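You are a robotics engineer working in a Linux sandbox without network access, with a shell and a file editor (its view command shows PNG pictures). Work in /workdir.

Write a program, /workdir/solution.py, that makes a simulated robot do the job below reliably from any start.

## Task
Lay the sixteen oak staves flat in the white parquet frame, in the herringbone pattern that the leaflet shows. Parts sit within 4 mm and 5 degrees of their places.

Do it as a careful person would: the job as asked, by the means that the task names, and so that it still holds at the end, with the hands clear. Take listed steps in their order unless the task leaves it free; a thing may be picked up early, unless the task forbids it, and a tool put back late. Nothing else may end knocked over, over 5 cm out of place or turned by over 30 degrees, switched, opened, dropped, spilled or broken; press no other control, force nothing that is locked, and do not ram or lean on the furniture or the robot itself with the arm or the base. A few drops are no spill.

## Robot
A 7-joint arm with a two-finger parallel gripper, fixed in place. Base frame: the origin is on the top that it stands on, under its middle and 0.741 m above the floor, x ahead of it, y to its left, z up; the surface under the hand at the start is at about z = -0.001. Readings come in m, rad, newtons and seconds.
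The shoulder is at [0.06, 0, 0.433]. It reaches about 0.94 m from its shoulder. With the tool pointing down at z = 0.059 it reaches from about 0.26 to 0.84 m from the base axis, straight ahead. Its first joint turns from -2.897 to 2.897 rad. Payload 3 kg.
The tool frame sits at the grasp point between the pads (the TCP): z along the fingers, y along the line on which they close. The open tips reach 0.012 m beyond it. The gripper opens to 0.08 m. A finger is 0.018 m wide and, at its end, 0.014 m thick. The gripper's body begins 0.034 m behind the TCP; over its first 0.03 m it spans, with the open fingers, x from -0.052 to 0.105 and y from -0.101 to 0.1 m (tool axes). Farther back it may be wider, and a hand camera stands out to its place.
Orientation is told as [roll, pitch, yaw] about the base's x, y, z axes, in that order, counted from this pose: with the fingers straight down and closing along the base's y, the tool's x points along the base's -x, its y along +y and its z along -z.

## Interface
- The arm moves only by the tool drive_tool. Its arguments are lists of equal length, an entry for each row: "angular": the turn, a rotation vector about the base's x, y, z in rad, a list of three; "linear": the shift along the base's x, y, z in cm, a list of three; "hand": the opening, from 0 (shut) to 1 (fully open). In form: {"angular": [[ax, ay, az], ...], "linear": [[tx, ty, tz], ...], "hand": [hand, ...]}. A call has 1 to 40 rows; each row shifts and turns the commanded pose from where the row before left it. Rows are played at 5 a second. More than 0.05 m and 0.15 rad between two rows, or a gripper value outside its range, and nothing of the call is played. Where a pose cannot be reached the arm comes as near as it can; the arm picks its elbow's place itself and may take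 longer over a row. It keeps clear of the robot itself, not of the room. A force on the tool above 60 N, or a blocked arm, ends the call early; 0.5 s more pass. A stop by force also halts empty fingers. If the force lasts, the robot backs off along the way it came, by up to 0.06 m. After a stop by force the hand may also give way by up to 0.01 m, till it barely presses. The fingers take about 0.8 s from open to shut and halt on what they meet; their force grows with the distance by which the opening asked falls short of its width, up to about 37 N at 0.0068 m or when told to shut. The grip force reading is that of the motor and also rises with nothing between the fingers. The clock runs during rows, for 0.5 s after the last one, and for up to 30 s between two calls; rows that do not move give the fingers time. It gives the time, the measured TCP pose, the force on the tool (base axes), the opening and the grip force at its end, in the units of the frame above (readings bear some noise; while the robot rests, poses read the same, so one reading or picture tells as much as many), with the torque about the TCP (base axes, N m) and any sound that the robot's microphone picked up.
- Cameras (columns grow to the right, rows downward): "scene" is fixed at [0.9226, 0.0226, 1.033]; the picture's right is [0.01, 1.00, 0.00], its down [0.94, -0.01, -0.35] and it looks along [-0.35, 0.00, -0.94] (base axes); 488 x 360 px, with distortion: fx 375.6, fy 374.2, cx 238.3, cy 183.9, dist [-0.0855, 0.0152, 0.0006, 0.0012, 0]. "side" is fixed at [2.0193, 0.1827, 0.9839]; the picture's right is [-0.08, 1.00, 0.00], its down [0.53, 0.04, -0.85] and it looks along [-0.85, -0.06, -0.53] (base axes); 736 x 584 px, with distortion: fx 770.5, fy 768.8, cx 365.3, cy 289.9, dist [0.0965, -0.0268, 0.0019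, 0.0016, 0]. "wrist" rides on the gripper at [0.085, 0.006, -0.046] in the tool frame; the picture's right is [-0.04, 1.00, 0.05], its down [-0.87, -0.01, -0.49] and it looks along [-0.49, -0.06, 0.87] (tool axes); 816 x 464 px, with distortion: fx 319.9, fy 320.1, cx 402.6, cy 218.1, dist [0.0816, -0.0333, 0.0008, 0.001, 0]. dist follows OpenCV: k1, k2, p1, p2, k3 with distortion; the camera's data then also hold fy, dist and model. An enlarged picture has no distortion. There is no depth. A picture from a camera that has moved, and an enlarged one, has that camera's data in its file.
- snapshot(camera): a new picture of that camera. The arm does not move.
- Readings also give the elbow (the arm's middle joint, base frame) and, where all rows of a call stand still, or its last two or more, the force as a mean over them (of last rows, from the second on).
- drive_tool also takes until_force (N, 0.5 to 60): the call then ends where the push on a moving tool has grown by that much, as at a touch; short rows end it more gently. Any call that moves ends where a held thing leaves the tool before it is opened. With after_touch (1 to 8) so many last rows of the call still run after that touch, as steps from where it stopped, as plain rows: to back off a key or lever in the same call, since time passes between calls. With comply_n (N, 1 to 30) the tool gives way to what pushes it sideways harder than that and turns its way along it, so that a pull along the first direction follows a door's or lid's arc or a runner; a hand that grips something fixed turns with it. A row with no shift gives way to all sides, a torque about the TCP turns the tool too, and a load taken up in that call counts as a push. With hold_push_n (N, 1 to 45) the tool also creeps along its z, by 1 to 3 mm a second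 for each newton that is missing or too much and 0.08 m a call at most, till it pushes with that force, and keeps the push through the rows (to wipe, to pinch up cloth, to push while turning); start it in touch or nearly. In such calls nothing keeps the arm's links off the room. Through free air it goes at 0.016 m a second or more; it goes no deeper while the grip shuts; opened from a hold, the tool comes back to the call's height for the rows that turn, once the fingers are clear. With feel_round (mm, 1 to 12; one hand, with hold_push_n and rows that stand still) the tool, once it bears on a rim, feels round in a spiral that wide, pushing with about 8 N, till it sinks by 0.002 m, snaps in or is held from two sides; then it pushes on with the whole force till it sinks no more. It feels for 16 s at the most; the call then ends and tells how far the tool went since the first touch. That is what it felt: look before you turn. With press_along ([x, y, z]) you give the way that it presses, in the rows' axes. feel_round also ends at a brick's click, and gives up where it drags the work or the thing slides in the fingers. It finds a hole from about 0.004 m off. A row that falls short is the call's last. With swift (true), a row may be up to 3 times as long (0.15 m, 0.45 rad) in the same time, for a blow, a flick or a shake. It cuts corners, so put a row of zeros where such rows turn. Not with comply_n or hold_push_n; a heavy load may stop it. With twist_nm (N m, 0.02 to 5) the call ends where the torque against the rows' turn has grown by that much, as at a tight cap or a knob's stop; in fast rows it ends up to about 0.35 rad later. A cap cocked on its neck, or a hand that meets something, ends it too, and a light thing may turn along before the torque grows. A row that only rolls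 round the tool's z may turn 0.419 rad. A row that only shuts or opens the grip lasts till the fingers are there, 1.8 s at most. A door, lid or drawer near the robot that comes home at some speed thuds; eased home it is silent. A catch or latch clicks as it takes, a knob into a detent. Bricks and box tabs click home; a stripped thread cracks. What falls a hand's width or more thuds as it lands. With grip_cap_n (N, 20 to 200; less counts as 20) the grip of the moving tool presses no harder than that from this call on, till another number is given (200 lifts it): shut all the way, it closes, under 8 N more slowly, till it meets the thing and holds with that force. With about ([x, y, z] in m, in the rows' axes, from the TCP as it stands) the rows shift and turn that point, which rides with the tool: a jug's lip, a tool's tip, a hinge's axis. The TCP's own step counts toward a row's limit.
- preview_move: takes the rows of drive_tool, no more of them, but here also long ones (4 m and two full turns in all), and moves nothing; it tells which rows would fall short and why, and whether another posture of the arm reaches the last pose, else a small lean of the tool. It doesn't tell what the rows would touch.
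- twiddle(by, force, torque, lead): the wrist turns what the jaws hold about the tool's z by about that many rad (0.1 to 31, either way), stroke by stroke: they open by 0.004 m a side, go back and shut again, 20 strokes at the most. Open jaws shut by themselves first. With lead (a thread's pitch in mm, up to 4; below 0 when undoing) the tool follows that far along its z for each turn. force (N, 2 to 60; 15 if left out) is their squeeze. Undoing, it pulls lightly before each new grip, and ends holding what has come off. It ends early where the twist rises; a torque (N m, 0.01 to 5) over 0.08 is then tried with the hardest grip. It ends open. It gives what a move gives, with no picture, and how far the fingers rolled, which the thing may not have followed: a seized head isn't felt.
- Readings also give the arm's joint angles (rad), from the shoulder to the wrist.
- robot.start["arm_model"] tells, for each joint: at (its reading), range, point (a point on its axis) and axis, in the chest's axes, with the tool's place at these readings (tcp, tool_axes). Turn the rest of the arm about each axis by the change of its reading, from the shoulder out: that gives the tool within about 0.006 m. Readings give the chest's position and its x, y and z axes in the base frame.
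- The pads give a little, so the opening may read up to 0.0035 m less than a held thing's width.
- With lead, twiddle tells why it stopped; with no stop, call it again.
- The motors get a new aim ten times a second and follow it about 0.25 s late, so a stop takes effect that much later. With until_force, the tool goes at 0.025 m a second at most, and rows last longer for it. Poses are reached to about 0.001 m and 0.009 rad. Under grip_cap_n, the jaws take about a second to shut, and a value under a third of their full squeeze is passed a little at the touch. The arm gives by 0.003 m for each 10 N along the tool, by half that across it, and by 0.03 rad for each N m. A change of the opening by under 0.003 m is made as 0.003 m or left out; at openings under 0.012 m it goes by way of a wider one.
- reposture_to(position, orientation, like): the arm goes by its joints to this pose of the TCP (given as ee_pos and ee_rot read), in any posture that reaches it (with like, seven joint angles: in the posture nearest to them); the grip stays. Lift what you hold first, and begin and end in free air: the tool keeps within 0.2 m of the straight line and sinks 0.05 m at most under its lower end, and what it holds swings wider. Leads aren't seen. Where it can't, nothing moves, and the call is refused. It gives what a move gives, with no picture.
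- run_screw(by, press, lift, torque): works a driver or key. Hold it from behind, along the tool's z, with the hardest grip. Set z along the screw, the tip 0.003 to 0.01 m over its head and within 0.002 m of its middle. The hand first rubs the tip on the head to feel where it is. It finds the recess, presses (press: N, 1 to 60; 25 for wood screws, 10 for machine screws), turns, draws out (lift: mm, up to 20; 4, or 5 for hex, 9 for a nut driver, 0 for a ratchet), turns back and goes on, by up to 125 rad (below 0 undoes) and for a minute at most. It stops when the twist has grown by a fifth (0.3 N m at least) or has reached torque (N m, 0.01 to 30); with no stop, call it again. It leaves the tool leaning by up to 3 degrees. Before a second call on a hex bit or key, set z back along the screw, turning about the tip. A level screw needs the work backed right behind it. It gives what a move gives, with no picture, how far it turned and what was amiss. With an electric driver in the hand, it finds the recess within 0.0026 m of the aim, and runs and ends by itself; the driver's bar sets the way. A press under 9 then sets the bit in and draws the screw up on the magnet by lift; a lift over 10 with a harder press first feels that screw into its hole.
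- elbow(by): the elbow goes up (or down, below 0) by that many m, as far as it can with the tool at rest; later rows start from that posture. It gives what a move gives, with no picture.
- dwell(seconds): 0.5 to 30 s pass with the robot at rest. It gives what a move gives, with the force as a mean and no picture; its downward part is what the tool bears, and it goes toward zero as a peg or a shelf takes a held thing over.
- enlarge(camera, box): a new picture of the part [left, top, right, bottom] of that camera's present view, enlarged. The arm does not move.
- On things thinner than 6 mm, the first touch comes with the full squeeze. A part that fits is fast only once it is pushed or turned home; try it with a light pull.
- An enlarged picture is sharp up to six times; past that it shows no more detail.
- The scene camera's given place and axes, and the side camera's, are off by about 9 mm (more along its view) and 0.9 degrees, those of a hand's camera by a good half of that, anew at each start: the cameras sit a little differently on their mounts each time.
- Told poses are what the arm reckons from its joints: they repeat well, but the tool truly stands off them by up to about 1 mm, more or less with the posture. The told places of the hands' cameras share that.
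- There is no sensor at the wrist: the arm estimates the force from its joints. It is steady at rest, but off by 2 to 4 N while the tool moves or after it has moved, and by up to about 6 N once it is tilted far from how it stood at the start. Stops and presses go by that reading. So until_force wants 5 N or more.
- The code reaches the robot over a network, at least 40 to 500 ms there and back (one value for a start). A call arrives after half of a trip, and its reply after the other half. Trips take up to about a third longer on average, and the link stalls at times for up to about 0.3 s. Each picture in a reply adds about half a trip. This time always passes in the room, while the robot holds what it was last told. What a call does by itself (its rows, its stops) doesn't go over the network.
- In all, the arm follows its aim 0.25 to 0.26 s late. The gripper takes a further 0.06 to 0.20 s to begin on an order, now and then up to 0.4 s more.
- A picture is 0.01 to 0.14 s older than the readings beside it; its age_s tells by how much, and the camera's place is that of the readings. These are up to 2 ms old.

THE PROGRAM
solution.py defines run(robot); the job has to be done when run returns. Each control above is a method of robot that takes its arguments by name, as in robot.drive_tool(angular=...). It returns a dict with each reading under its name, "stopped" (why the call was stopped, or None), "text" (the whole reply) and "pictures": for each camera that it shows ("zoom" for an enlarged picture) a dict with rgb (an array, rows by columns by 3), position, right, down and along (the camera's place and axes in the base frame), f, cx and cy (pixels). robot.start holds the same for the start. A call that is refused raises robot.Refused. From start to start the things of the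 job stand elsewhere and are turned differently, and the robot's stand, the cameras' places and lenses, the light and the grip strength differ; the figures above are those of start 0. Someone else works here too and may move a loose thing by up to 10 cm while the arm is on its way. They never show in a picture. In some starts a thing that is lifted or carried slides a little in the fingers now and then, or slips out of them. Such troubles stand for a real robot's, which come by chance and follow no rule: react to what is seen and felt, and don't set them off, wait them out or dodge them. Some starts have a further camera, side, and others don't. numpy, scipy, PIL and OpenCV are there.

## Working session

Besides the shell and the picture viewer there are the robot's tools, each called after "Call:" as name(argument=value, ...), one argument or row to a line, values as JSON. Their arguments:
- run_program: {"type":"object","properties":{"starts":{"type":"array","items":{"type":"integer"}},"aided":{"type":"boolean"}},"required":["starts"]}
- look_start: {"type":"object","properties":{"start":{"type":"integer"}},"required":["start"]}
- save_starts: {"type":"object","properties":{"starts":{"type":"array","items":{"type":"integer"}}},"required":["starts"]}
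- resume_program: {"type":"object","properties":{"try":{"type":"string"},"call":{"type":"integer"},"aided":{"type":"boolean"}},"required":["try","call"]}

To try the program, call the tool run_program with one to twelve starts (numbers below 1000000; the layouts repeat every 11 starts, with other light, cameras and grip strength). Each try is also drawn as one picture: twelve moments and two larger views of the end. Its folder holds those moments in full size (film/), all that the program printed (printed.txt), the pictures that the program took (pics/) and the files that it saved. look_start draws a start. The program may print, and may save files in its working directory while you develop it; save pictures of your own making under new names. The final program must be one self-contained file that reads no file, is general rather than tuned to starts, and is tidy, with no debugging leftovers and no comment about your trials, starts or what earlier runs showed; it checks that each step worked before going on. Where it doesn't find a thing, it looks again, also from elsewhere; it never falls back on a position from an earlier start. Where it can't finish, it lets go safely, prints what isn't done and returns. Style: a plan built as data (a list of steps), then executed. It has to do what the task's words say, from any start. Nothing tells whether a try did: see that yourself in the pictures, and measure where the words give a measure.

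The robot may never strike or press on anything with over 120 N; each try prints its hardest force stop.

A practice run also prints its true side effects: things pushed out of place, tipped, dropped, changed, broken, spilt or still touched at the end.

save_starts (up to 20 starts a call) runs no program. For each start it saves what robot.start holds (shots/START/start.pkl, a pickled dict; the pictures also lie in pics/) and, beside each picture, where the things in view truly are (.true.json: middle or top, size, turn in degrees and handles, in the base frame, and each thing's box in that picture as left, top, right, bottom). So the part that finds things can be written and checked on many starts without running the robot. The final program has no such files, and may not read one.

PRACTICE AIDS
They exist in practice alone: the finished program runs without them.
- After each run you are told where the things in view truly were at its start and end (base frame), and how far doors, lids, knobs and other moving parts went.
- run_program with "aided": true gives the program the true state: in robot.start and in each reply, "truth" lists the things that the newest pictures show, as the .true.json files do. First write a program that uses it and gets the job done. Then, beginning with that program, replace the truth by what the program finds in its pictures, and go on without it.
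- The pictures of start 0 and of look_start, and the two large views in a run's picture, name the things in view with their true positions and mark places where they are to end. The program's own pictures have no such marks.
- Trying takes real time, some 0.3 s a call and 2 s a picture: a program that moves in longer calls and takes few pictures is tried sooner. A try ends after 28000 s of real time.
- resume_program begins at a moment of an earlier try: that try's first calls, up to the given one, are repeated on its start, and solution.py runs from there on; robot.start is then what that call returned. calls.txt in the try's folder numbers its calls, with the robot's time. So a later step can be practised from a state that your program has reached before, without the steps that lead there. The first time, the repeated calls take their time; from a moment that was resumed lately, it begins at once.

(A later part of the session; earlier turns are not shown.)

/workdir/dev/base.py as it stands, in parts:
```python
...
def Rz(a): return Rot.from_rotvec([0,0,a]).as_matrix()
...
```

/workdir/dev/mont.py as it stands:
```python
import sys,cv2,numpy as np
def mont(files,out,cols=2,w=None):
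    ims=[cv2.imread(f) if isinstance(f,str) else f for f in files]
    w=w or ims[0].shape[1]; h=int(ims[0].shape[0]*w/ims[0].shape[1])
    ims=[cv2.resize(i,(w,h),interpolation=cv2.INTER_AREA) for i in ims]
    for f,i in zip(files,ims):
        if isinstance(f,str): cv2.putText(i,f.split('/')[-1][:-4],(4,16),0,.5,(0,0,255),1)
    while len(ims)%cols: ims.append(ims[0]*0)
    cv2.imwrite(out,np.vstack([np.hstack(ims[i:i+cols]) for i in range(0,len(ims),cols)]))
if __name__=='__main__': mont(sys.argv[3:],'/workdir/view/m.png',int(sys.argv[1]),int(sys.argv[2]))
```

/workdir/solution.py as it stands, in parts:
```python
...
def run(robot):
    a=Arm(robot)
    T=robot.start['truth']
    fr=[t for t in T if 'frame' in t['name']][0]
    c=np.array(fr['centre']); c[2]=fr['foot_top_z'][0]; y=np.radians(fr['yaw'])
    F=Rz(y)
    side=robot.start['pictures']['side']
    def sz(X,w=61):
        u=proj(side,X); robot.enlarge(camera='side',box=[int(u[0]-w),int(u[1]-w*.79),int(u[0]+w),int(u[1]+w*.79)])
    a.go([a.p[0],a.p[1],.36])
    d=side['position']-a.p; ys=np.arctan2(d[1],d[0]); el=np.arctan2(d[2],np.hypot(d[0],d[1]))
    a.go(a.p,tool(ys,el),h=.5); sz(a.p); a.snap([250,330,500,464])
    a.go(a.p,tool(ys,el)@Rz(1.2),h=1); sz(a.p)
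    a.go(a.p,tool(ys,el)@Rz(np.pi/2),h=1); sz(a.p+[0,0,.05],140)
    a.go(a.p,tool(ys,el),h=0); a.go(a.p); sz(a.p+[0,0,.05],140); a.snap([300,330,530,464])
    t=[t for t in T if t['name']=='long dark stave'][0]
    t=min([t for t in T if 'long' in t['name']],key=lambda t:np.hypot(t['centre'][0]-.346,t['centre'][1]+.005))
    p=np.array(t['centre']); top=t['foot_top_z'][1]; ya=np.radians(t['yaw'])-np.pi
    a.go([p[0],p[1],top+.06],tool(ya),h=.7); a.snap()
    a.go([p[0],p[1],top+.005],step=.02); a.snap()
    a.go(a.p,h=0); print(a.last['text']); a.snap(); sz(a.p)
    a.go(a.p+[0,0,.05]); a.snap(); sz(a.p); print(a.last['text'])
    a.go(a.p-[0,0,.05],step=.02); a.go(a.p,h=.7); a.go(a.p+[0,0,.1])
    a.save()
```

Call:
run_program(
  starts=[1],
  aided=true,
)

```text
start 1: the program crashed; ended at 4 s after 3 calls; force stops 0; side effects: none; picture: runs/004_start1/film.png
truly, at the start (base frame, m): parquet frame middle [0.475, 0.141, 0.01], turned 51.0 degrees; short pale stave middle [0.3, -0.068, 0.009], turned 160.0 degrees; square pale stave middle [0.532, 0.417, 0.009], turned 144.0 degrees; long dark stave middle [0.69, 0.211, 0.009], turned 147.0 degrees; long dark stave middle [0.763, 0.266, 0.009], turned 126.0 degrees; long dark stave middle [0.82, 0.335, 0.009], turned 133.0 degrees; short dark stave middle [0.658, 0.349, 0.009], turned 140.0 degrees; square dark stave middle [0.171, 0.139, 0.009], turned 106.0 degrees; square pale stave middle [0.592, 0.49, 0.009], turned 147.0 degrees; short pale stave middle [0.223, -0.139, 0.009], turned 139.0 degrees; long pale stave middle [0.461, -0.082, 0.009], turned 147.0 degrees; long pale stave middle [0.408, -0.122, 0.009], turned 141.0 degrees; long pale stave middle [0.357, -0.177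, 0.009], turned 122.0 degrees; long pale stave middle [0.346, -0.005, 0.009], turned 150.0 degrees; square dark stave middle [0.17, -0.05, 0.009], turned 144.0 degrees; short dark stave middle [0.707, 0.406, 0.009], turned 126.0 degrees
truly, at the end (base frame, m): parquet frame middle [0.475, 0.141, 0.01], turned 51.0 degrees; short pale stave middle [0.3, -0.068, 0.009], turned 160.0 degrees; square pale stave middle [0.532, 0.417, 0.009], turned 144.0 degrees; long dark stave middle [0.69, 0.211, 0.009], turned 147.0 degrees; long dark stave middle [0.763, 0.266, 0.009], turned 126.0 degrees; long dark stave middle [0.82, 0.335, 0.009], turned 133.0 degrees; short dark stave middle [0.658, 0.349, 0.009], turned 140.0 degrees; square dark stave middle [0.171, 0.139, 0.009], turned 106.0 degrees; square pale stave middle [0.592, 0.49, 0.009], turned 147.0 degrees; short pale stave middle [0.223, -0.139, 0.009], turned 139.0 degrees; long pale stave middle [0.461, -0.082, 0.009], turned 147.0 degrees; long pale stave middle [0.408, -0.122, 0.009], turned 141.0 degrees; long pale stave middle [0.357, -0.177, 0.009], turned 122.0 degrees; long pale stave middle [0.346, -0.005, 0.009], turned 150.0 degrees; square dark stave middle [0.17, -0.05, 0.009], turned 144.0 degrees; short dark stave middle [0.707, 0.406, 0.009], turned 126.0 degrees
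go [ 0.4804 -0.1187  0.36  ] err [-0.6 -0.1  0.5] [0. 0. 0.] None [0.6, 0.1, -0.5] 0.08 [-0.257, -0.239, -0.019, 2.532, -0.005, 0.846, -0.272]
go [ 0.4804 -0.1187  0.36  ] err [-0.3  0.  -0.7] [ 0.004 -0.004 -0.001] None [0.4, 0.6, 1.3] 0.04 [-0.023, -0.316, -0.333, 2.656, 0.407, 0.639, -1.396]
Traceback (most recent call last):
  File "solution.py", line 44, in run
    a.go(a.p,tool(ys,el),h=.5); sz(a.p); a.snap([250,330,500,464])
                                ~~^^^^^
  File "solution.py", line 41, in sz
    u=proj(side,X); robot.enlarge(camera='side',box=[int(u[0]-w),int(u[1]-w*.79),int(u[0]+w),int(u[1]+w*.79)])
                    ~~~~~~~~~~~~~^^^^^^^^^^^^^^^^^^^^^^^^^^^^^^^^^^^^^^^^^^^^^^^^^^^^^^^^^^^^^^^^^^^^^^^^^^^^^
Refused: -58 is not a number from 0 to 584
```

```bash
cd /workdir && sed -i 's/    a.go(\[a.p\[0\],a.p\[1\],.36\])/    a.go(c+F@[0,-.1,.14])/' solution.py
```

```text
(no output)
```

Call:
run_program(
  starts=[1],
  aided=true,
)

```text
start 1: the program ran to its end; ended at 29 s after 25 calls; force stops 0; side effects: none; picture: runs/005_start1/film.png
truly, at the start (base frame, m): parquet frame middle [0.475, 0.141, 0.01], turned 51.0 degrees; short pale stave middle [0.3, -0.068, 0.009], turned 160.0 degrees; square pale stave middle [0.532, 0.417, 0.009], turned 144.0 degrees; long dark stave middle [0.69, 0.211, 0.009], turned 147.0 degrees; long dark stave middle [0.763, 0.266, 0.009], turned 126.0 degrees; long dark stave middle [0.82, 0.335, 0.009], turned 133.0 degrees; short dark stave middle [0.658, 0.349, 0.009], turned 140.0 degrees; square dark stave middle [0.171, 0.139, 0.009], turned 106.0 degrees; square pale stave middle [0.592, 0.49, 0.009], turned 147.0 degrees; short pale stave middle [0.223, -0.139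, 0.009], turned 139.0 degrees; long pale stave middle [0.461, -0.082, 0.009], turned 147.0 degrees; long pale stave middle [0.408, -0.122, 0.009], turned 141.0 degrees; long pale stave middle [0.357, -0.177, 0.009], turned 122.0 degrees; long pale stave middle [0.346, -0.005, 0.009], turned 150.0 degrees; square dark stave middle [0.17, -0.05, 0.009], turned 144.0 degrees; short dark stave middle [0.707, 0.406, 0.009], turned 126.0 degrees
truly, at the end (base frame, m): parquet frame middle [0.475, 0.141, 0.01], turned 51.0 degrees; short pale stave middle [0.3, -0.068, 0.009], turned 160.0 degrees; square pale stave middle [0.532, 0.417, 0.009], turned 144.0 degrees; long dark stave middle [0.69, 0.211, 0.009], turned 147.0 degrees; long dark stave middle [0.763, 0.266, 0.009], turned 126.0 degrees; long dark stave middle [0.82, 0.335, 0.009], turned 133.0 degrees; short dark stave middle [0.658, 0.349, 0.009], turned 140.0 degrees; square dark stave middle [0.171, 0.139, 0.009], turned 106.0 degrees; square pale stave middle [0.592, 0.49, 0.009], turned 147.0 degrees; short pale stave middle [0.223, -0.139, 0.009], turned 139.0 degrees; long pale stave middle [0.461, -0.082, 0.009], turned 147.0 degrees; long pale stave middle [0.408, -0.122, 0.009], turned 141.0 degrees; long pale stave middle [0.357, -0.177, 0.009], turned 122.0 degrees; long pale stave middle [0.347, -0.005, 0.009], turned 150.0 degrees; square dark stave middle [0.17, -0.05, 0.009], turned 144.0 degrees; short dark stave middle [0.707, 0.406, 0.009], turned 126.0 degrees
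0781 0.138 ] err [ 0.4 -0.5 -0.3] [ 0.001 -0.006 -0.003] None [0.6, 2.1, 1.1] 0.08 [0.522, 0.475, -0.344, 2.368, 2.33, 0.506, -1.396]
go [0.5527 0.0781 0.138 ] err [ 0.3 -0.1 -0.3] [0.001 0.002 0.002] None [0.2, 1.6, 1.8] 0.08 [0.447, 0.464, -0.271, 2.36, 2.32, 0.476, -1.042]
go [0.5527 0.0781 0.138 ] err [0.6 0.  0.4] [-0.003  0.002  0.002] None [-0.3, 0.0, 0.8] 0.0 [0.759, 0.522, -0.562, 2.386, 2.299, 0.578, -2.477]
go [0.5527 0.0781 0.138 ] err [0.6 0.4 0.5] [-0.001  0.001  0.002] None [-0.4, 0.0, 1.0] 0.0 [0.757, 0.522, -0.562, 2.386, 2.299, 0.579, -2.477]
go [ 0.346 -0.005  0.08 ] err [-0.4 -0.3 -0.1] [0.    0.004 0.004] None [0.3, -1.0, -0.6] 0.0558 [0.201, 0.503, 0.061, 2.632, 1.965, -0.031, -1.192]
go [ 0.346 -0.005  0.025] err [-0.4 -0.3 -0.7] [0.    0.004 0.006] None [0.4, 0.5, -0.2] 0.0558 [0.421, 0.714, -0.148, 2.506, 2.183, 0.12, -1.363]
go [ 0.346 -0.005  0.025] err [-0.3 -0.2 -0.3] [-0.001  0.003  0.006] None [0.1, 0.6, 0.9] 0.0388 [0.421, 0.712, -0.15, 2.508, 2.185, 0.12, -1.363]
time: 22.0
ee_pos: [0.3457, -0.0052, 0.0247]
ee_rot: [-0.002, 0.002, -0.518]
ft_force: [0.1, 0.6, 0.9]
mean force: [0.44, 0.56, 0.31]
wrist_torque: [-0.11, 0.06, 0.08]
finger_gap: 0.0388
grasp_force: 61.1
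joint angles: [0.421, 0.712, -0.15, 2.508, 2.185, 0.12, -1.363]
elbow: [0.3101, 0.0978, 0.6189]
joints allow a turn about the tool's z of: [4.363, -3.316]
chest position: [0.0, 0.0001, 0.433]
chest axes: [[1.0, 0.0, 0.0], [0.0, 1.0, 0.0], [0.0, 0.0, 1.0]]
go [ 0.346 -0.005  0.075] err [-0.6  0.4  0.7] [-0.001  0.003  0.006] None [0.0, 0.1, -0.4] 0.0388 [0.246, 0.518, 0.019, 2.621, 1.997, -0.01, -1.215]
time: 23.8
ee_pos: [0.3454, -0.0046, 0.0757]
ee_rot: [-0.002, 0.002, -0.518]
ft_force: [0.0, 0.1, -0.4]
wrist_torque: [-0.03, 0.0, -0.07]
finger_gap: 0.0388
grasp_force: 61.0
joint angles: [0.246, 0.518, 0.019, 2.621, 1.997, -0.01, -1.215]
elbow: [0.2812, 0.057, 0.6671]
joints allow a turn about the tool's z of: [4.363, -2.793]
chest position: [0.0, 0.0001, 0.433]
chest axes: [[1.0, 0.0, 0.0], [0.0, 1.0, 0.0], [0.0, 0.0, 1.0]]
go [ 0.346 -0.005  0.025] err [ 0.6  0.  -0.2] [0.    0.004 0.008] None [0.5, 0.4, 0.1] 0.0388 [0.421, 0.712, -0.148, 2.506, 2.175, 0.12, -1.354]
go [ 0.346 -0.005  0.025] err [ 0.5  0.  -0. ] [ 0.002 -0.001  0.006] None [0.1, 0.2, 1.2] 0.0558 [0.431, 0.712, -0.159, 2.508, 2.189, 0.127, -1.365]
go [ 0.346 -0.005  0.125] err [ 0.1  0.4 -0.3] [ 0.002 -0.001  0.006] None [1.1, -0.3, -1.1] 0.0558 [0.232, 0.267, 0.042, 2.878, 1.225, -0.01, -0.433]
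```

```bash
cd /workdir && ls runs/005_start1/pics/*.png; python3 - <<'EOF'
import glob,cv2,sys
sys.path.insert(0,'dev')
from mont import mont
fs=sorted(glob.glob('runs/005_start1/pics/*.png'))[3:]
a=[f for f in fs if cv2.imread(f).shape[0]==584]; b=[f for f in fs if f not in a]
mont(a,'view/m.png',3,600); mont(b,'view/m2.png',2,816)
EOF
```

```text
runs/005_start1/pics/000_scene.png
runs/005_start1/pics/000_side.png
runs/005_start1/pics/000_wrist.png
runs/005_start1/pics/004_zoom.png
runs/005_start1/pics/005_zoom.png
runs/005_start1/pics/007_zoom.png
runs/005_start1/pics/009_zoom.png
runs/005_start1/pics/013_zoom.png
runs/005_start1/pics/014_zoom.png
runs/005_start1/pics/017_wrist.png
runs/005_start1/pics/019_wrist.png
runs/005_start1/pics/021_wrist.png
runs/005_start1/pics/022_zoom.png
runs/005_start1/pics/025_wrist.png
runs/005_start1/pics/026_zoom.pngTraceback (most recent call last):
  File "<stdin>", line 6, in <module>
  File "/workdir/dev/mont.py", line 4, in mont
    w=w or ims[0].shape[1]; h=int(ims[0].shape[0]*w/ims[0].shape[1])
                                  ~~~^^^
IndexError: list index out of range
```

View /workdir/view/m.png

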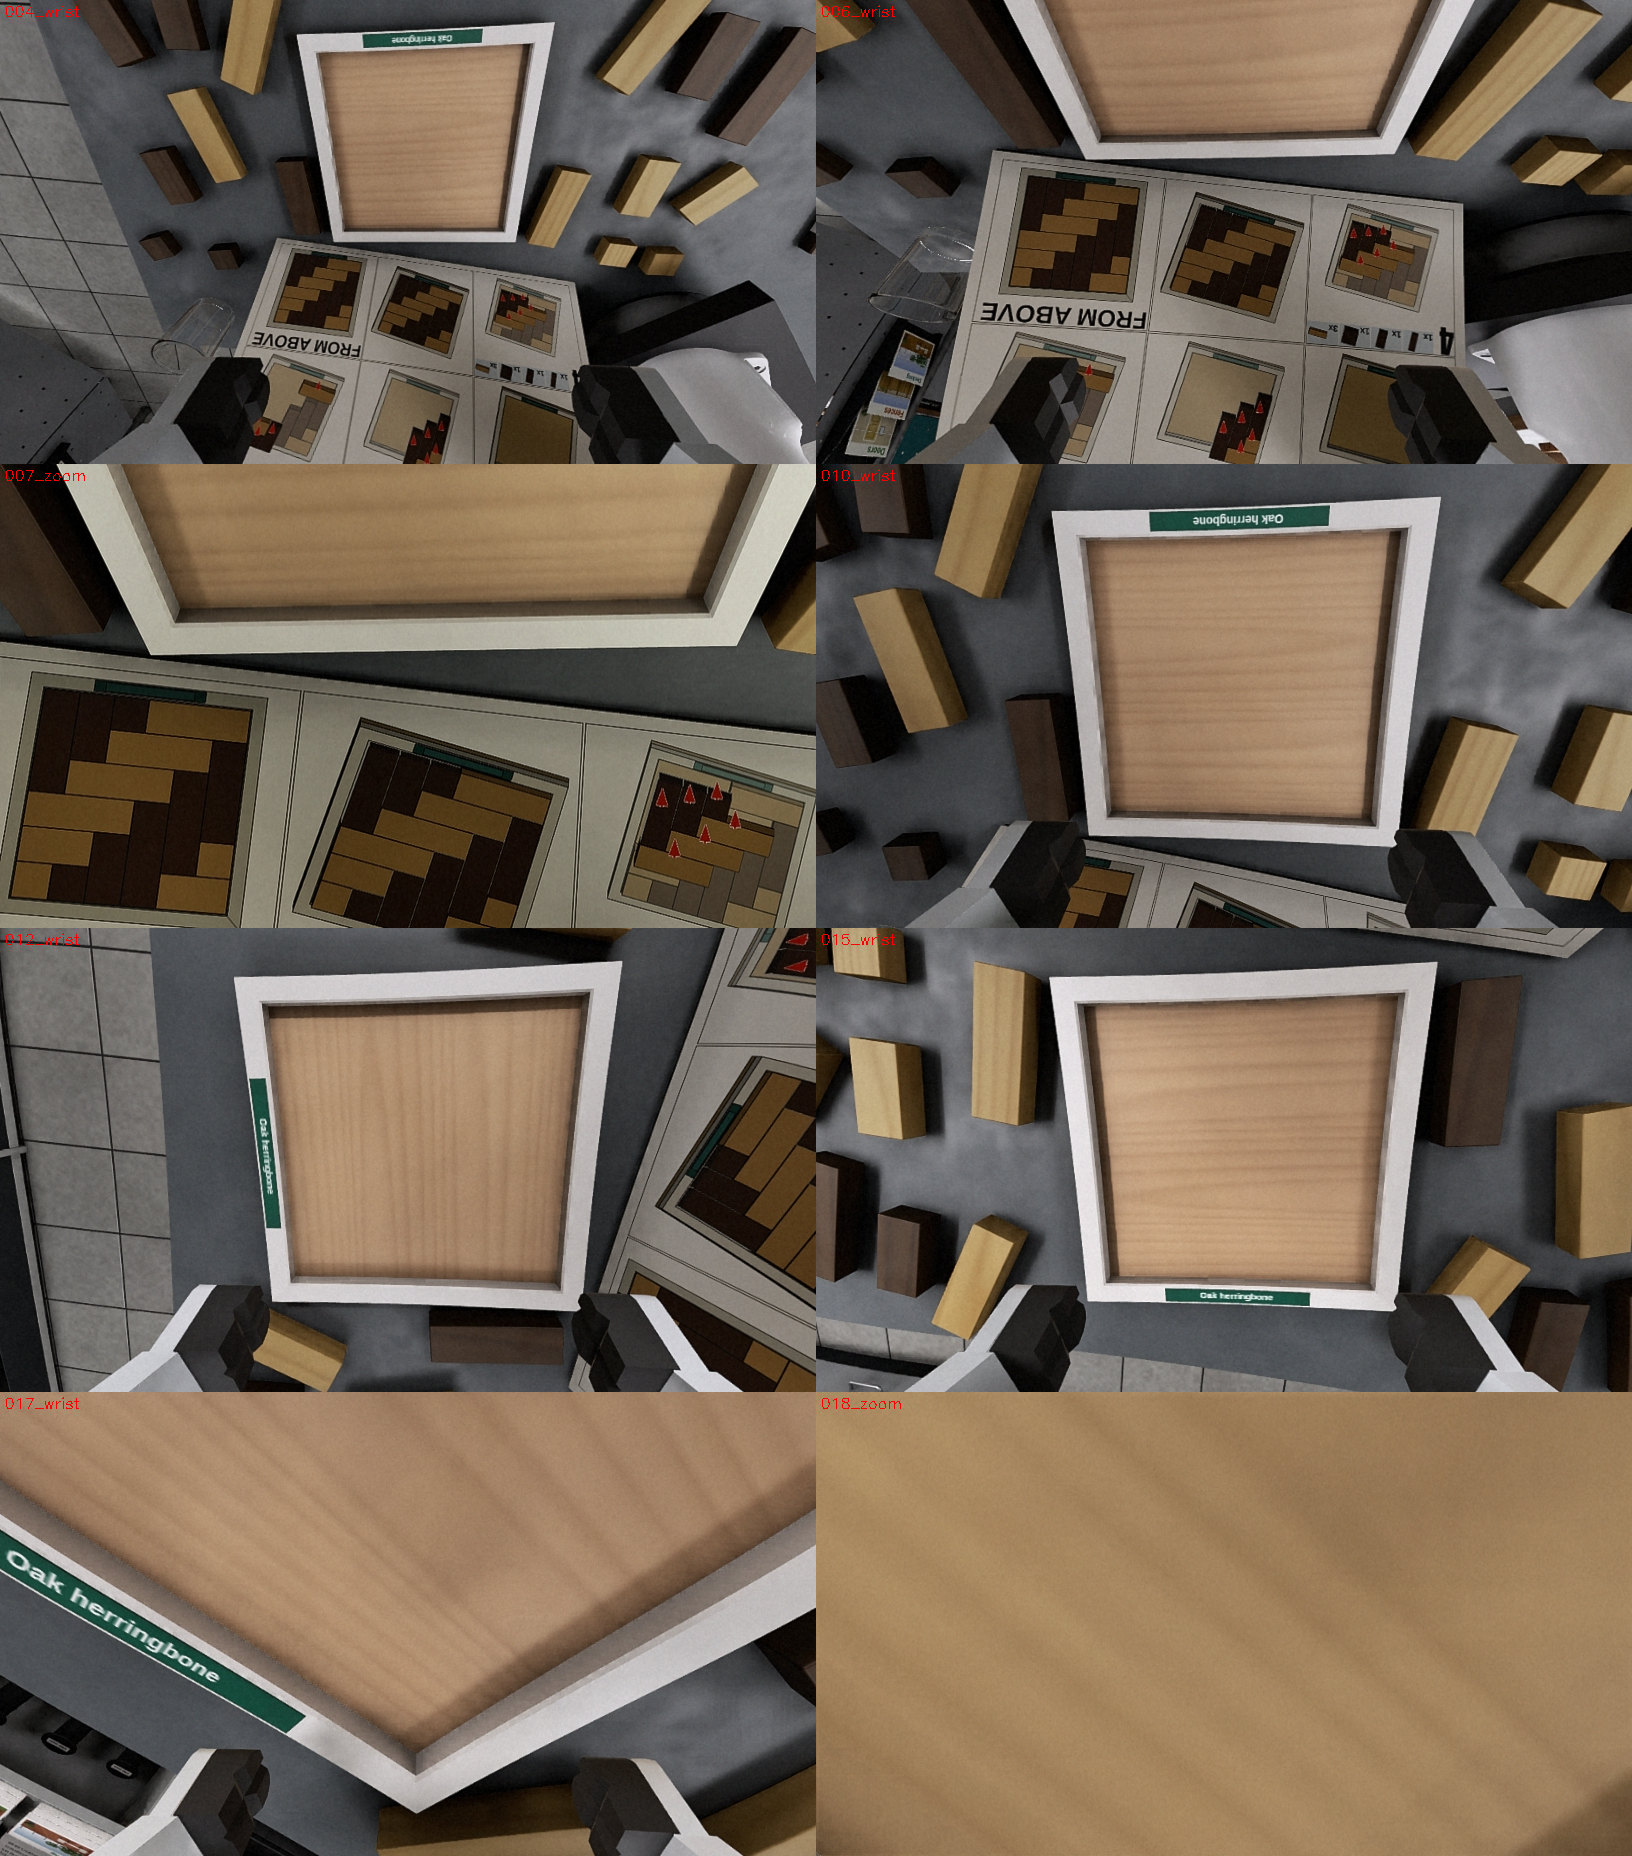

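View /workdir/view/m2.png

```text
The path /workdir/view/m2.png does not exist. Please provide a valid path.
```

```bash
cd /workdir && python3 - <<'EOF'
import glob,cv2,sys
sys.path.insert(0,'dev')
from mont import mont
fs=sorted(glob.glob('runs/005_start1/pics/*.png'))[3:]
print([cv2.imread(f).shape for f in fs])
a=[f for f in fs if cv2.imread(f).shape[0]>500]; b=[f for f in fs if f not in a]
mont(a,'view/m.png',3,520); mont(b,'view/m2.png',2,700)
EOF
```

```text
[(582, 736, 3), (459, 816, 3), (582, 736, 3), (582, 736, 3), (582, 736, 3), (459, 816, 3), (464, 816, 3), (464, 816, 3), (464, 816, 3), (582, 736, 3), (464, 816, 3), (582, 736, 3)]
```

View /workdir/view/m.png

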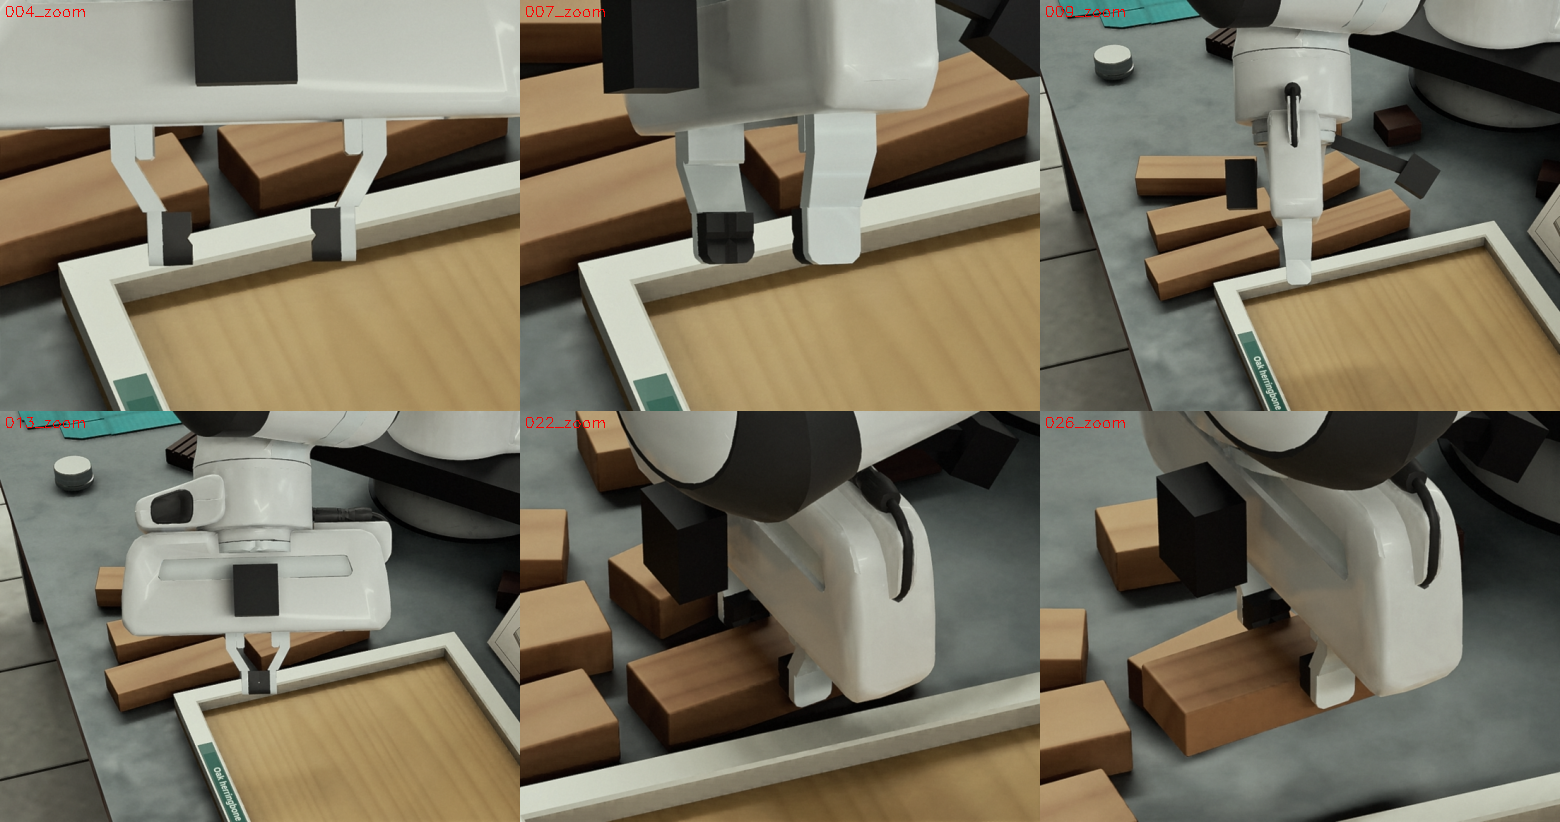

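View /workdir/view/m2.png

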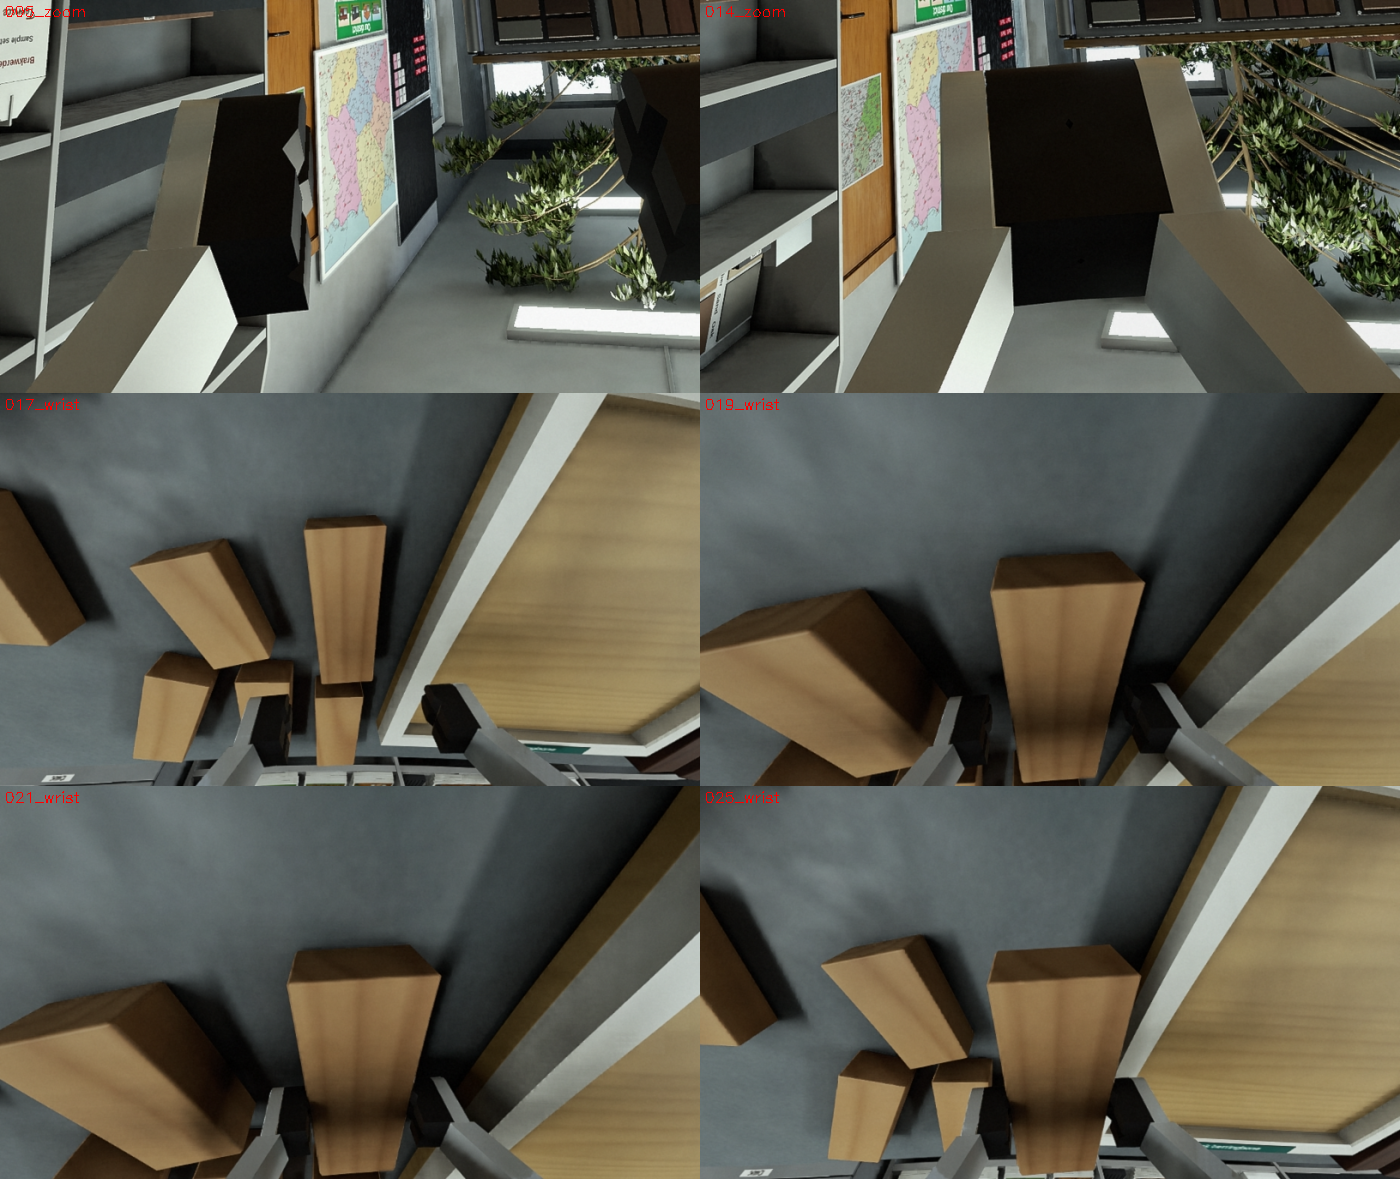

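```bash
cd /workdir && cat > dev/geo.py <<'EOF'
import numpy as np, cv2, pickle
from scipy.spatial.transform import Rotation as Rot
from scipy.optimize import least_squares
from scipy import ndimage as ndi
from base import *
class Cam:
    def __init__(s,pic,corr=np.zeros(6)):
        s.pic=pic; s.rgb=pic['rgb']; R=np.array([pic['right'],pic['down'],pic['along']]).T
        u,_,v=np.linalg.svd(R); R=u@v
        s.p=np.array(pic['position'])+R@corr[:3]; s.R=R@Rot.from_rotvec(corr[3:]).as_matrix()
        s.f=np.array([pic['f'],pic.get('fy',pic['f'])]); s.c=np.array([pic['cx'],pic['cy']]); s.d=pic.get('dist',np.zeros(5))
    def proj(s,X):
        q=(np.asarray(X)-s.p)@s.R; x=q[...,0]/q[...,2]; y=q[...,1]/q[...,2]; r=x*x+y*y
        k1,k2,p1,p2,k3=s.d; g=1+r*(k1+r*(k2+r*k3))
        return np.stack([x*g+2*p1*x*y+p2*(r+2*x*x),y*g+p1*(r+2*y*y)+2*p2*x*y],-1)*s.f+s.c
    def rect(s,o,ex,ey,nx,ny):
        X=o+np.arange(nx)[None,:,None]*ex+np.arange(ny)[:,None,None]*ey
        u=s.proj(X).astype(np.float32)
        q=(X-s.p)@s.R; bad=(q[...,2]<=0)|(np.hypot(q[...,0],q[...,1])>2.1*q[...,2]); u[bad]=-10
        return cv2.remap(s.rgb,u[...,0],u[...,1],cv2.INTER_LINEAR)
EOF
cat > dev/m1.py <<'EOF'
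from geo import *
L=pickle.load(open('/workdir/runs/003_start0/log.pkl','rb'))
V=[L[i] for i in (0,3,4,5)]
x=np.r_[np.zeros(6),.51,.067,.0215,np.radians(50),.128,.128,.114,.114]
def edges(x):
    F=Rz(x[9]); out=[]
    for hx,hy,sg in((x[10],x[11],-1),(x[12],x[13],1)):
        for k in range(4):
            n=np.array([np.cos(k*np.pi/2),np.sin(k*np.pi/2),0]); t=np.array([-n[1],n[0],0])
            s=np.linspace(-.105,.105,40)
            if k==3: s=s[abs(s)>.062]
            out.append((x[6:9]+(n*(hx if k%2==0 else hy)+s[:,None]*t)@F.T,F@n,F@t,sg))
    return out
for rng in (14,6,2.5,2):
    obs=[]
    for v in V:
        c=Cam(v['pic'],x[:6]); g=c.rgb.min(2).astype(np.float32); o=[]
        for P,n,t,sg in edges(x):
            u=c.proj(P); tt=c.proj(P+1e-4*t)-u; tt/=np.linalg.norm(tt,axis=1)[:,None]; nn=np.c_[tt[:,1],-tt[:,0]]
            nn*=np.sign(((c.proj(P+1e-4*n)-u)*nn).sum(1))[:,None]
            d=np.arange(-rng-2,rng+2.01,.25); S=u[:,None]+d[None,:,None]*nn[:,None]
            pr=ndi.map_coordinates(g,[S[...,1],S[...,0]],order=3); gr=sg*ndi.gaussian_filter1d(pr,2,axis=1,order=1)
            k=gr[:,8:-8].argmax(1)+8; i=np.arange(len(k)); a,b,cc=gr[i,k-1],gr[i,k],gr[i,k+1]
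            off=d[k]+.25*np.clip(.5*(a-cc)/(a-2*b+cc-1e-9),-1,1)
            o.append((u+off[:,None]*nn,nn,(b>2)*(1 if sg<0 or rng<10 else 0)))
        obs.append(o)
    def res(x):
        E=edges(x)
        return np.concatenate([((Cam(v['pic'],x[:6]).proj(e[0])-u)*n).sum(1)*w for v,o in zip(V,obs) for e,(u,n,w) in zip(E,o)]+[x[:3]/.02,x[3:6]/.04])
    r=least_squares(res,x,loss='soft_l1',f_scale=.3,x_scale=.001); x=r.x
    print(np.round(x*1000,2),np.median(abs(r.fun)))
F=Rz(x[9])
c=Cam(L[6]['pic'],x[:6])
im=c.rect(x[6:9]+F@[.085,-.085,0],F@[5e-5,0,0],F@[0,-5e-5,0],1000,1000)
for k in range(0,1000,100): cv2.line(im,(k,0),(k,20),(255,0,0)); cv2.line(im,(0,k),(20,k),(255,0,0))
cv2.imwrite('/workdir/view/m.png',im[:,:,::-1]); print((c.p-x[6:9])@F)
EOF
cd dev && python3 m1.py
```

```text
[ -0.9    4.43   8.27  -4.64  -4.43  11.5  510.26  66.31  21.86 856.09
 127.95 127.87 114.   114.  ] 0.0
[ -1.41   5.05   8.8   -3.33  -2.61   7.16 510.17  66.43  21.06 860.24
 128.16 128.08 110.97 111.02] 0.18784467909590175
[ -1.4    5.06   8.8   -3.32  -2.63   7.41 510.17  66.43  21.1  859.97
 128.13 128.06 110.94 111.  ] 0.1882809132843618
[ -1.52   4.94   8.68  -3.68  -2.22   6.02 510.17  66.43  20.98 861.36
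 128.24 128.18 111.05 111.11] 0.18311120197969083
[ 0.02763925 -0.02305668  0.07929337]
```

View /workdir/view/m.png

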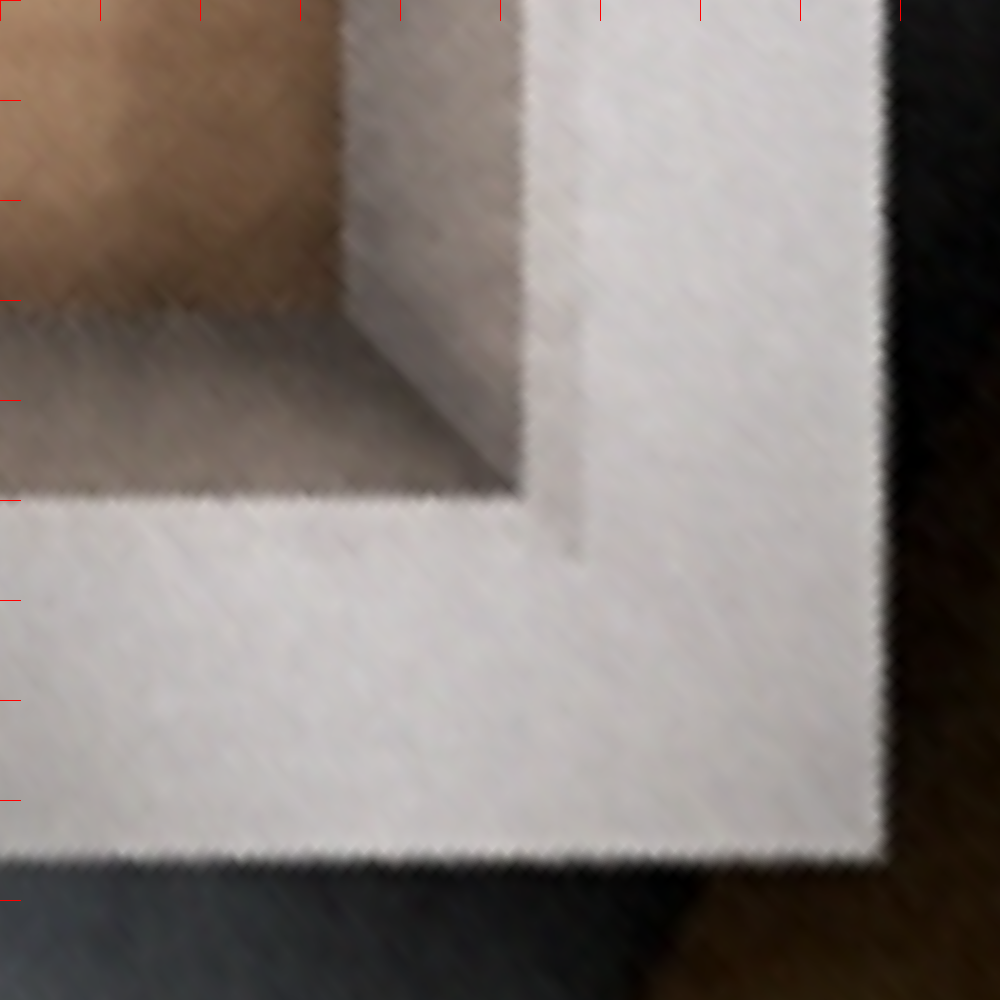

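```bash
cd /workdir/dev && cat > m2.py <<'EOF'
from geo import *
import re
d=pickle.load(open('/workdir/shots/0/start.pkl','rb')); m=d['arm_model']
ch=np.array(d['chest position']); P0=np.array(m['point'])+ch; A0=np.array(m['axis']); A0/=np.linalg.norm(A0,axis=1)[:,None]; q0=np.array(m['at']); T0=np.array(m['tcp'])+ch; RT=np.array(m['tool_axes']).T
def fk(q):
    R=np.eye(3); t=np.zeros(3); P=[];A=[]
    for i in range(7):
        P.append(R@P0[i]+t); A.append(R@A0[i]); r=Rot.from_rotvec(A0[i]*(q[i]-q0[i])).as_matrix(); t=t+R@(P0[i]-r@P0[i]); R=R@r
    p=R@T0+t; A=np.array(A); P=np.array(P)
    return p,R@RT,np.vstack([np.cross(A,p-P).T,A.T]),P
for run in ('003_start0','005_start1'):
  Q=[np.array(eval(l[l.rindex('['):])) for l in open(f'/workdir/runs/{run}/printed.txt') if l.startswith('go')]
  for a,b in zip(Q,Q[1:]):
    p0,Ra,_,_=fk(a); p1,Rb,_,_=fk(b); q=a.copy(); w=Rot.from_matrix(Rb@Ra.T).as_rotvec()
    for s in np.linspace(0,1,40):
        for it in range(2):
            p,R,J,_=fk(q); e=np.r_[p0+s*(p1-p0)-p,Rot.from_matrix(Rot.from_rotvec(w*s).as_matrix()@Ra@R.T).as_rotvec()]
            q+=np.linalg.pinv(J)@e
    print(np.round(p1,3),np.round(b-a,2),'| diff',np.round(b-q,2))
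print(fk(np.zeros(7))[3],fk(np.zeros(7))[:2])
ims=[]
for s in (2,9,8,4):
    d=pickle.load(open(f'/workdir/shots/{s}/start.pkl','rb')); c=Cam(d['pictures']['scene'])
    im=c.rect(np.array([-.25,-.25,.1]),np.array([0,.00125,0]),np.array([.00125,0,0]),400,400); im=np.clip(im*1.8,0,255).astype(np.uint8)
    for k in range(0,400,40):
        for j in range(0,400,40): cv2.circle(im,(k,j),1,(255,0,0) if k!=200 and j!=200 else (0,255,0),-1)
    ims.append(im)
cv2.imwrite('/workdir/view/m.png',np.hstack(ims)[:,:,::-1])
EOF
python3 m2.py
```

```text
[0.549 0.035 0.358] [ 0.65  0.22 -0.17 -0.19  0.17 -0.02 -2.1 ] | diff [-0.03  0.01  0.03  0.    0.01 -0.   -0.01]
[0.488 0.088 0.218] [-0.02  0.43  0.06  0.02  0.77  0.1  -0.54] | diff [ 0.04  0.01 -0.05 -0.    0.02  0.01 -0.01]
[0.51  0.067 0.198] [ 0.36  0.1  -0.13  0.26 -0.17 -0.82  0.32] | diff [-0.   -0.    0.    0.   -0.01 -0.    0.01]
[0.511 0.067 0.198] [ 0.16  0.41 -0.25 -0.31  0.28  0.81  1.32] | diff [ 0.  0. -0. -0.  0.  0. -0.]
[0.51  0.068 0.198] [-0.11  0.06 -0.07 -0.03  0.4   0.3   1.18] | diff [-0. -0.  0.  0. -0. -0.  0.]
[0.623 0.076 0.058] [-0.27  0.33  0.35 -0.37  0.24 -0.37 -0.74] | diff [ 0.    0.01 -0.01 -0.    0.01  0.01 -0.  ]
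[0.623 0.077 0.059] [ 0.   -0.    0.    0.    0.   -0.01  0.  ] | diff [-0. -0.  0.  0. -0. -0.  0.]
[0.623 0.077 0.022] [-0.05  0.05  0.07 -0.06  0.04 -0.04 -0.01] | diff [-0.01 -0.01  0.01  0.   -0.01 -0.01  0.  ]
[0.622 0.078 0.049] [ 0.03 -0.06 -0.03  0.04 -0.04  0.02  0.01] | diff [-0.01 -0.01  0.01  0.   -0.01 -0.01  0.  ]
[0.678 0.082 0.049] [-0.1   0.09 -0.02 -0.21 -0.06  0.08  0.1 ] | diff [ 0.    0.01 -0.01 -0.    0.01  0.01 -0.  ]
[0.678 0.082 0.034] [-0.02  0.02  0.03 -0.02  0.01 -0.03 -0.  ] | diff [-0.01 -0.01  0.01  0.   -0.01 -0.01  0.  ]
[0.678 0.083 0.049] [ 0.01 -0.03 -0.01  0.02 -0.02  0.01  0.  ] | diff [-0. -0.  0.  0. -0. -0.  0.]
[ 0.416 -0.075  0.049] [ 0.1  -0.25  0.03  0.8   0.47 -0.16 -0.78] | diff [ 0.    0.   -0.    0.    0.    0.01  0.  ]
[ 0.417 -0.075  0.011] [-0.06  0.09  0.09 -0.08  0.09 -0.01 -0.03] | diff [-0.01 -0.01  0.01 -0.   -0.   -0.01 -0.  ]
[ 0.415 -0.076  0.099] [ 0.15 -0.22 -0.22  0.16 -0.24 -0.01  0.11] | diff [-0. -0.  0. -0. -0. -0. -0.]
[0.554 0.079 0.139] [ 0.68  0.07 -0.63  0.02  2.4   0.26 -2.71] | diff [ 1.07 -0.16 -0.79 -0.15  2.84  1.24 -2.24]
[0.553 0.078 0.137] [-0.24 -0.05  0.22 -0.02  0.03 -0.08  1.08] | diff [-0. -0.  0. -0.  0. -0. -0.]
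[0.553 0.078 0.138] [-0.08 -0.01  0.07 -0.01 -0.01 -0.03  0.35] | diff [ 0.  0. -0.  0. -0.  0.  0.]
[0.553 0.079 0.138] [ 0.31  0.06 -0.29  0.03 -0.02  0.1  -1.43] | diff [ 0.  0. -0.  0. -0.  0.  0.]
[0.553 0.078 0.139] [-0.  0.  0.  0.  0.  0.  0.] | diff [-0. -0.  0. -0.  0. -0. -0.]
[ 0.345 -0.005  0.08 ] [-0.56 -0.02  0.62  0.25 -0.33 -0.61  1.28] | diff [ 0. -0. -0.  0. -0.  0.  0.]
[ 0.346 -0.004  0.024] [ 0.22  0.21 -0.21 -0.13  0.22  0.15 -0.17] | diff [ 0.01  0.   -0.01  0.   -0.01  0.01  0.01]
[ 0.345 -0.005  0.025] [ 0. -0. -0.  0.  0.  0.  0.] | diff [ 0.  0. -0.  0. -0.  0.  0.]
[ 0.346 -0.004  0.076] [-0.18 -0.19  0.17  0.11 -0.19 -0.13  0.15] | diff [-0.01  0.    0.01 -0.    0.01 -0.   -0.01]
[ 0.347 -0.004  0.025] [ 0.18  0.19 -0.17 -0.12  0.18  0.13 -0.14] | diff [ 0.01  0.   -0.01  0.   -0.01  0.01  0.01]
[ 0.347 -0.005  0.025] [ 0.01  0.   -0.01  0.    0.01  0.01 -0.01] | diff [-0. -0.  0. -0.  0. -0. -0.]
[ 0.346 -0.004  0.125] [-0.2  -0.44  0.2   0.37 -0.96 -0.14  0.93] | diff [ 0.04  0.   -0.03 -0.01  0.03  0.01 -0.02]
[[ 6.00000000e-02  2.00000000e-04  4.33100000e-01]
 [ 6.00000000e-02  2.00000000e-04  4.33100000e-01]
 [ 5.99695953e-02  2.16137896e-04  7.49104128e-01]
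 [ 1.42514767e-01  2.00715972e-04  7.49169797e-01]
 [ 6.00371003e-02  2.83275158e-04  1.13316295e+00]
 [ 6.00371003e-02  2.83275158e-04  1.13316295e+00]
 [-2.79195567e-02  2.85148478e-04  1.24023958e+00]] (array([-2.7951475e-02,  2.1006124e-04,  1.3402396e+00]), array([[ 1.00000006e+00,  9.56813014e-05, -1.92671721e-05],
       [-9.57403557e-05,  1.00000003e+00,  4.91588934e-05],
       [ 1.93118785e-05, -4.90970484e-05,  1.00000006e+00]]))
```

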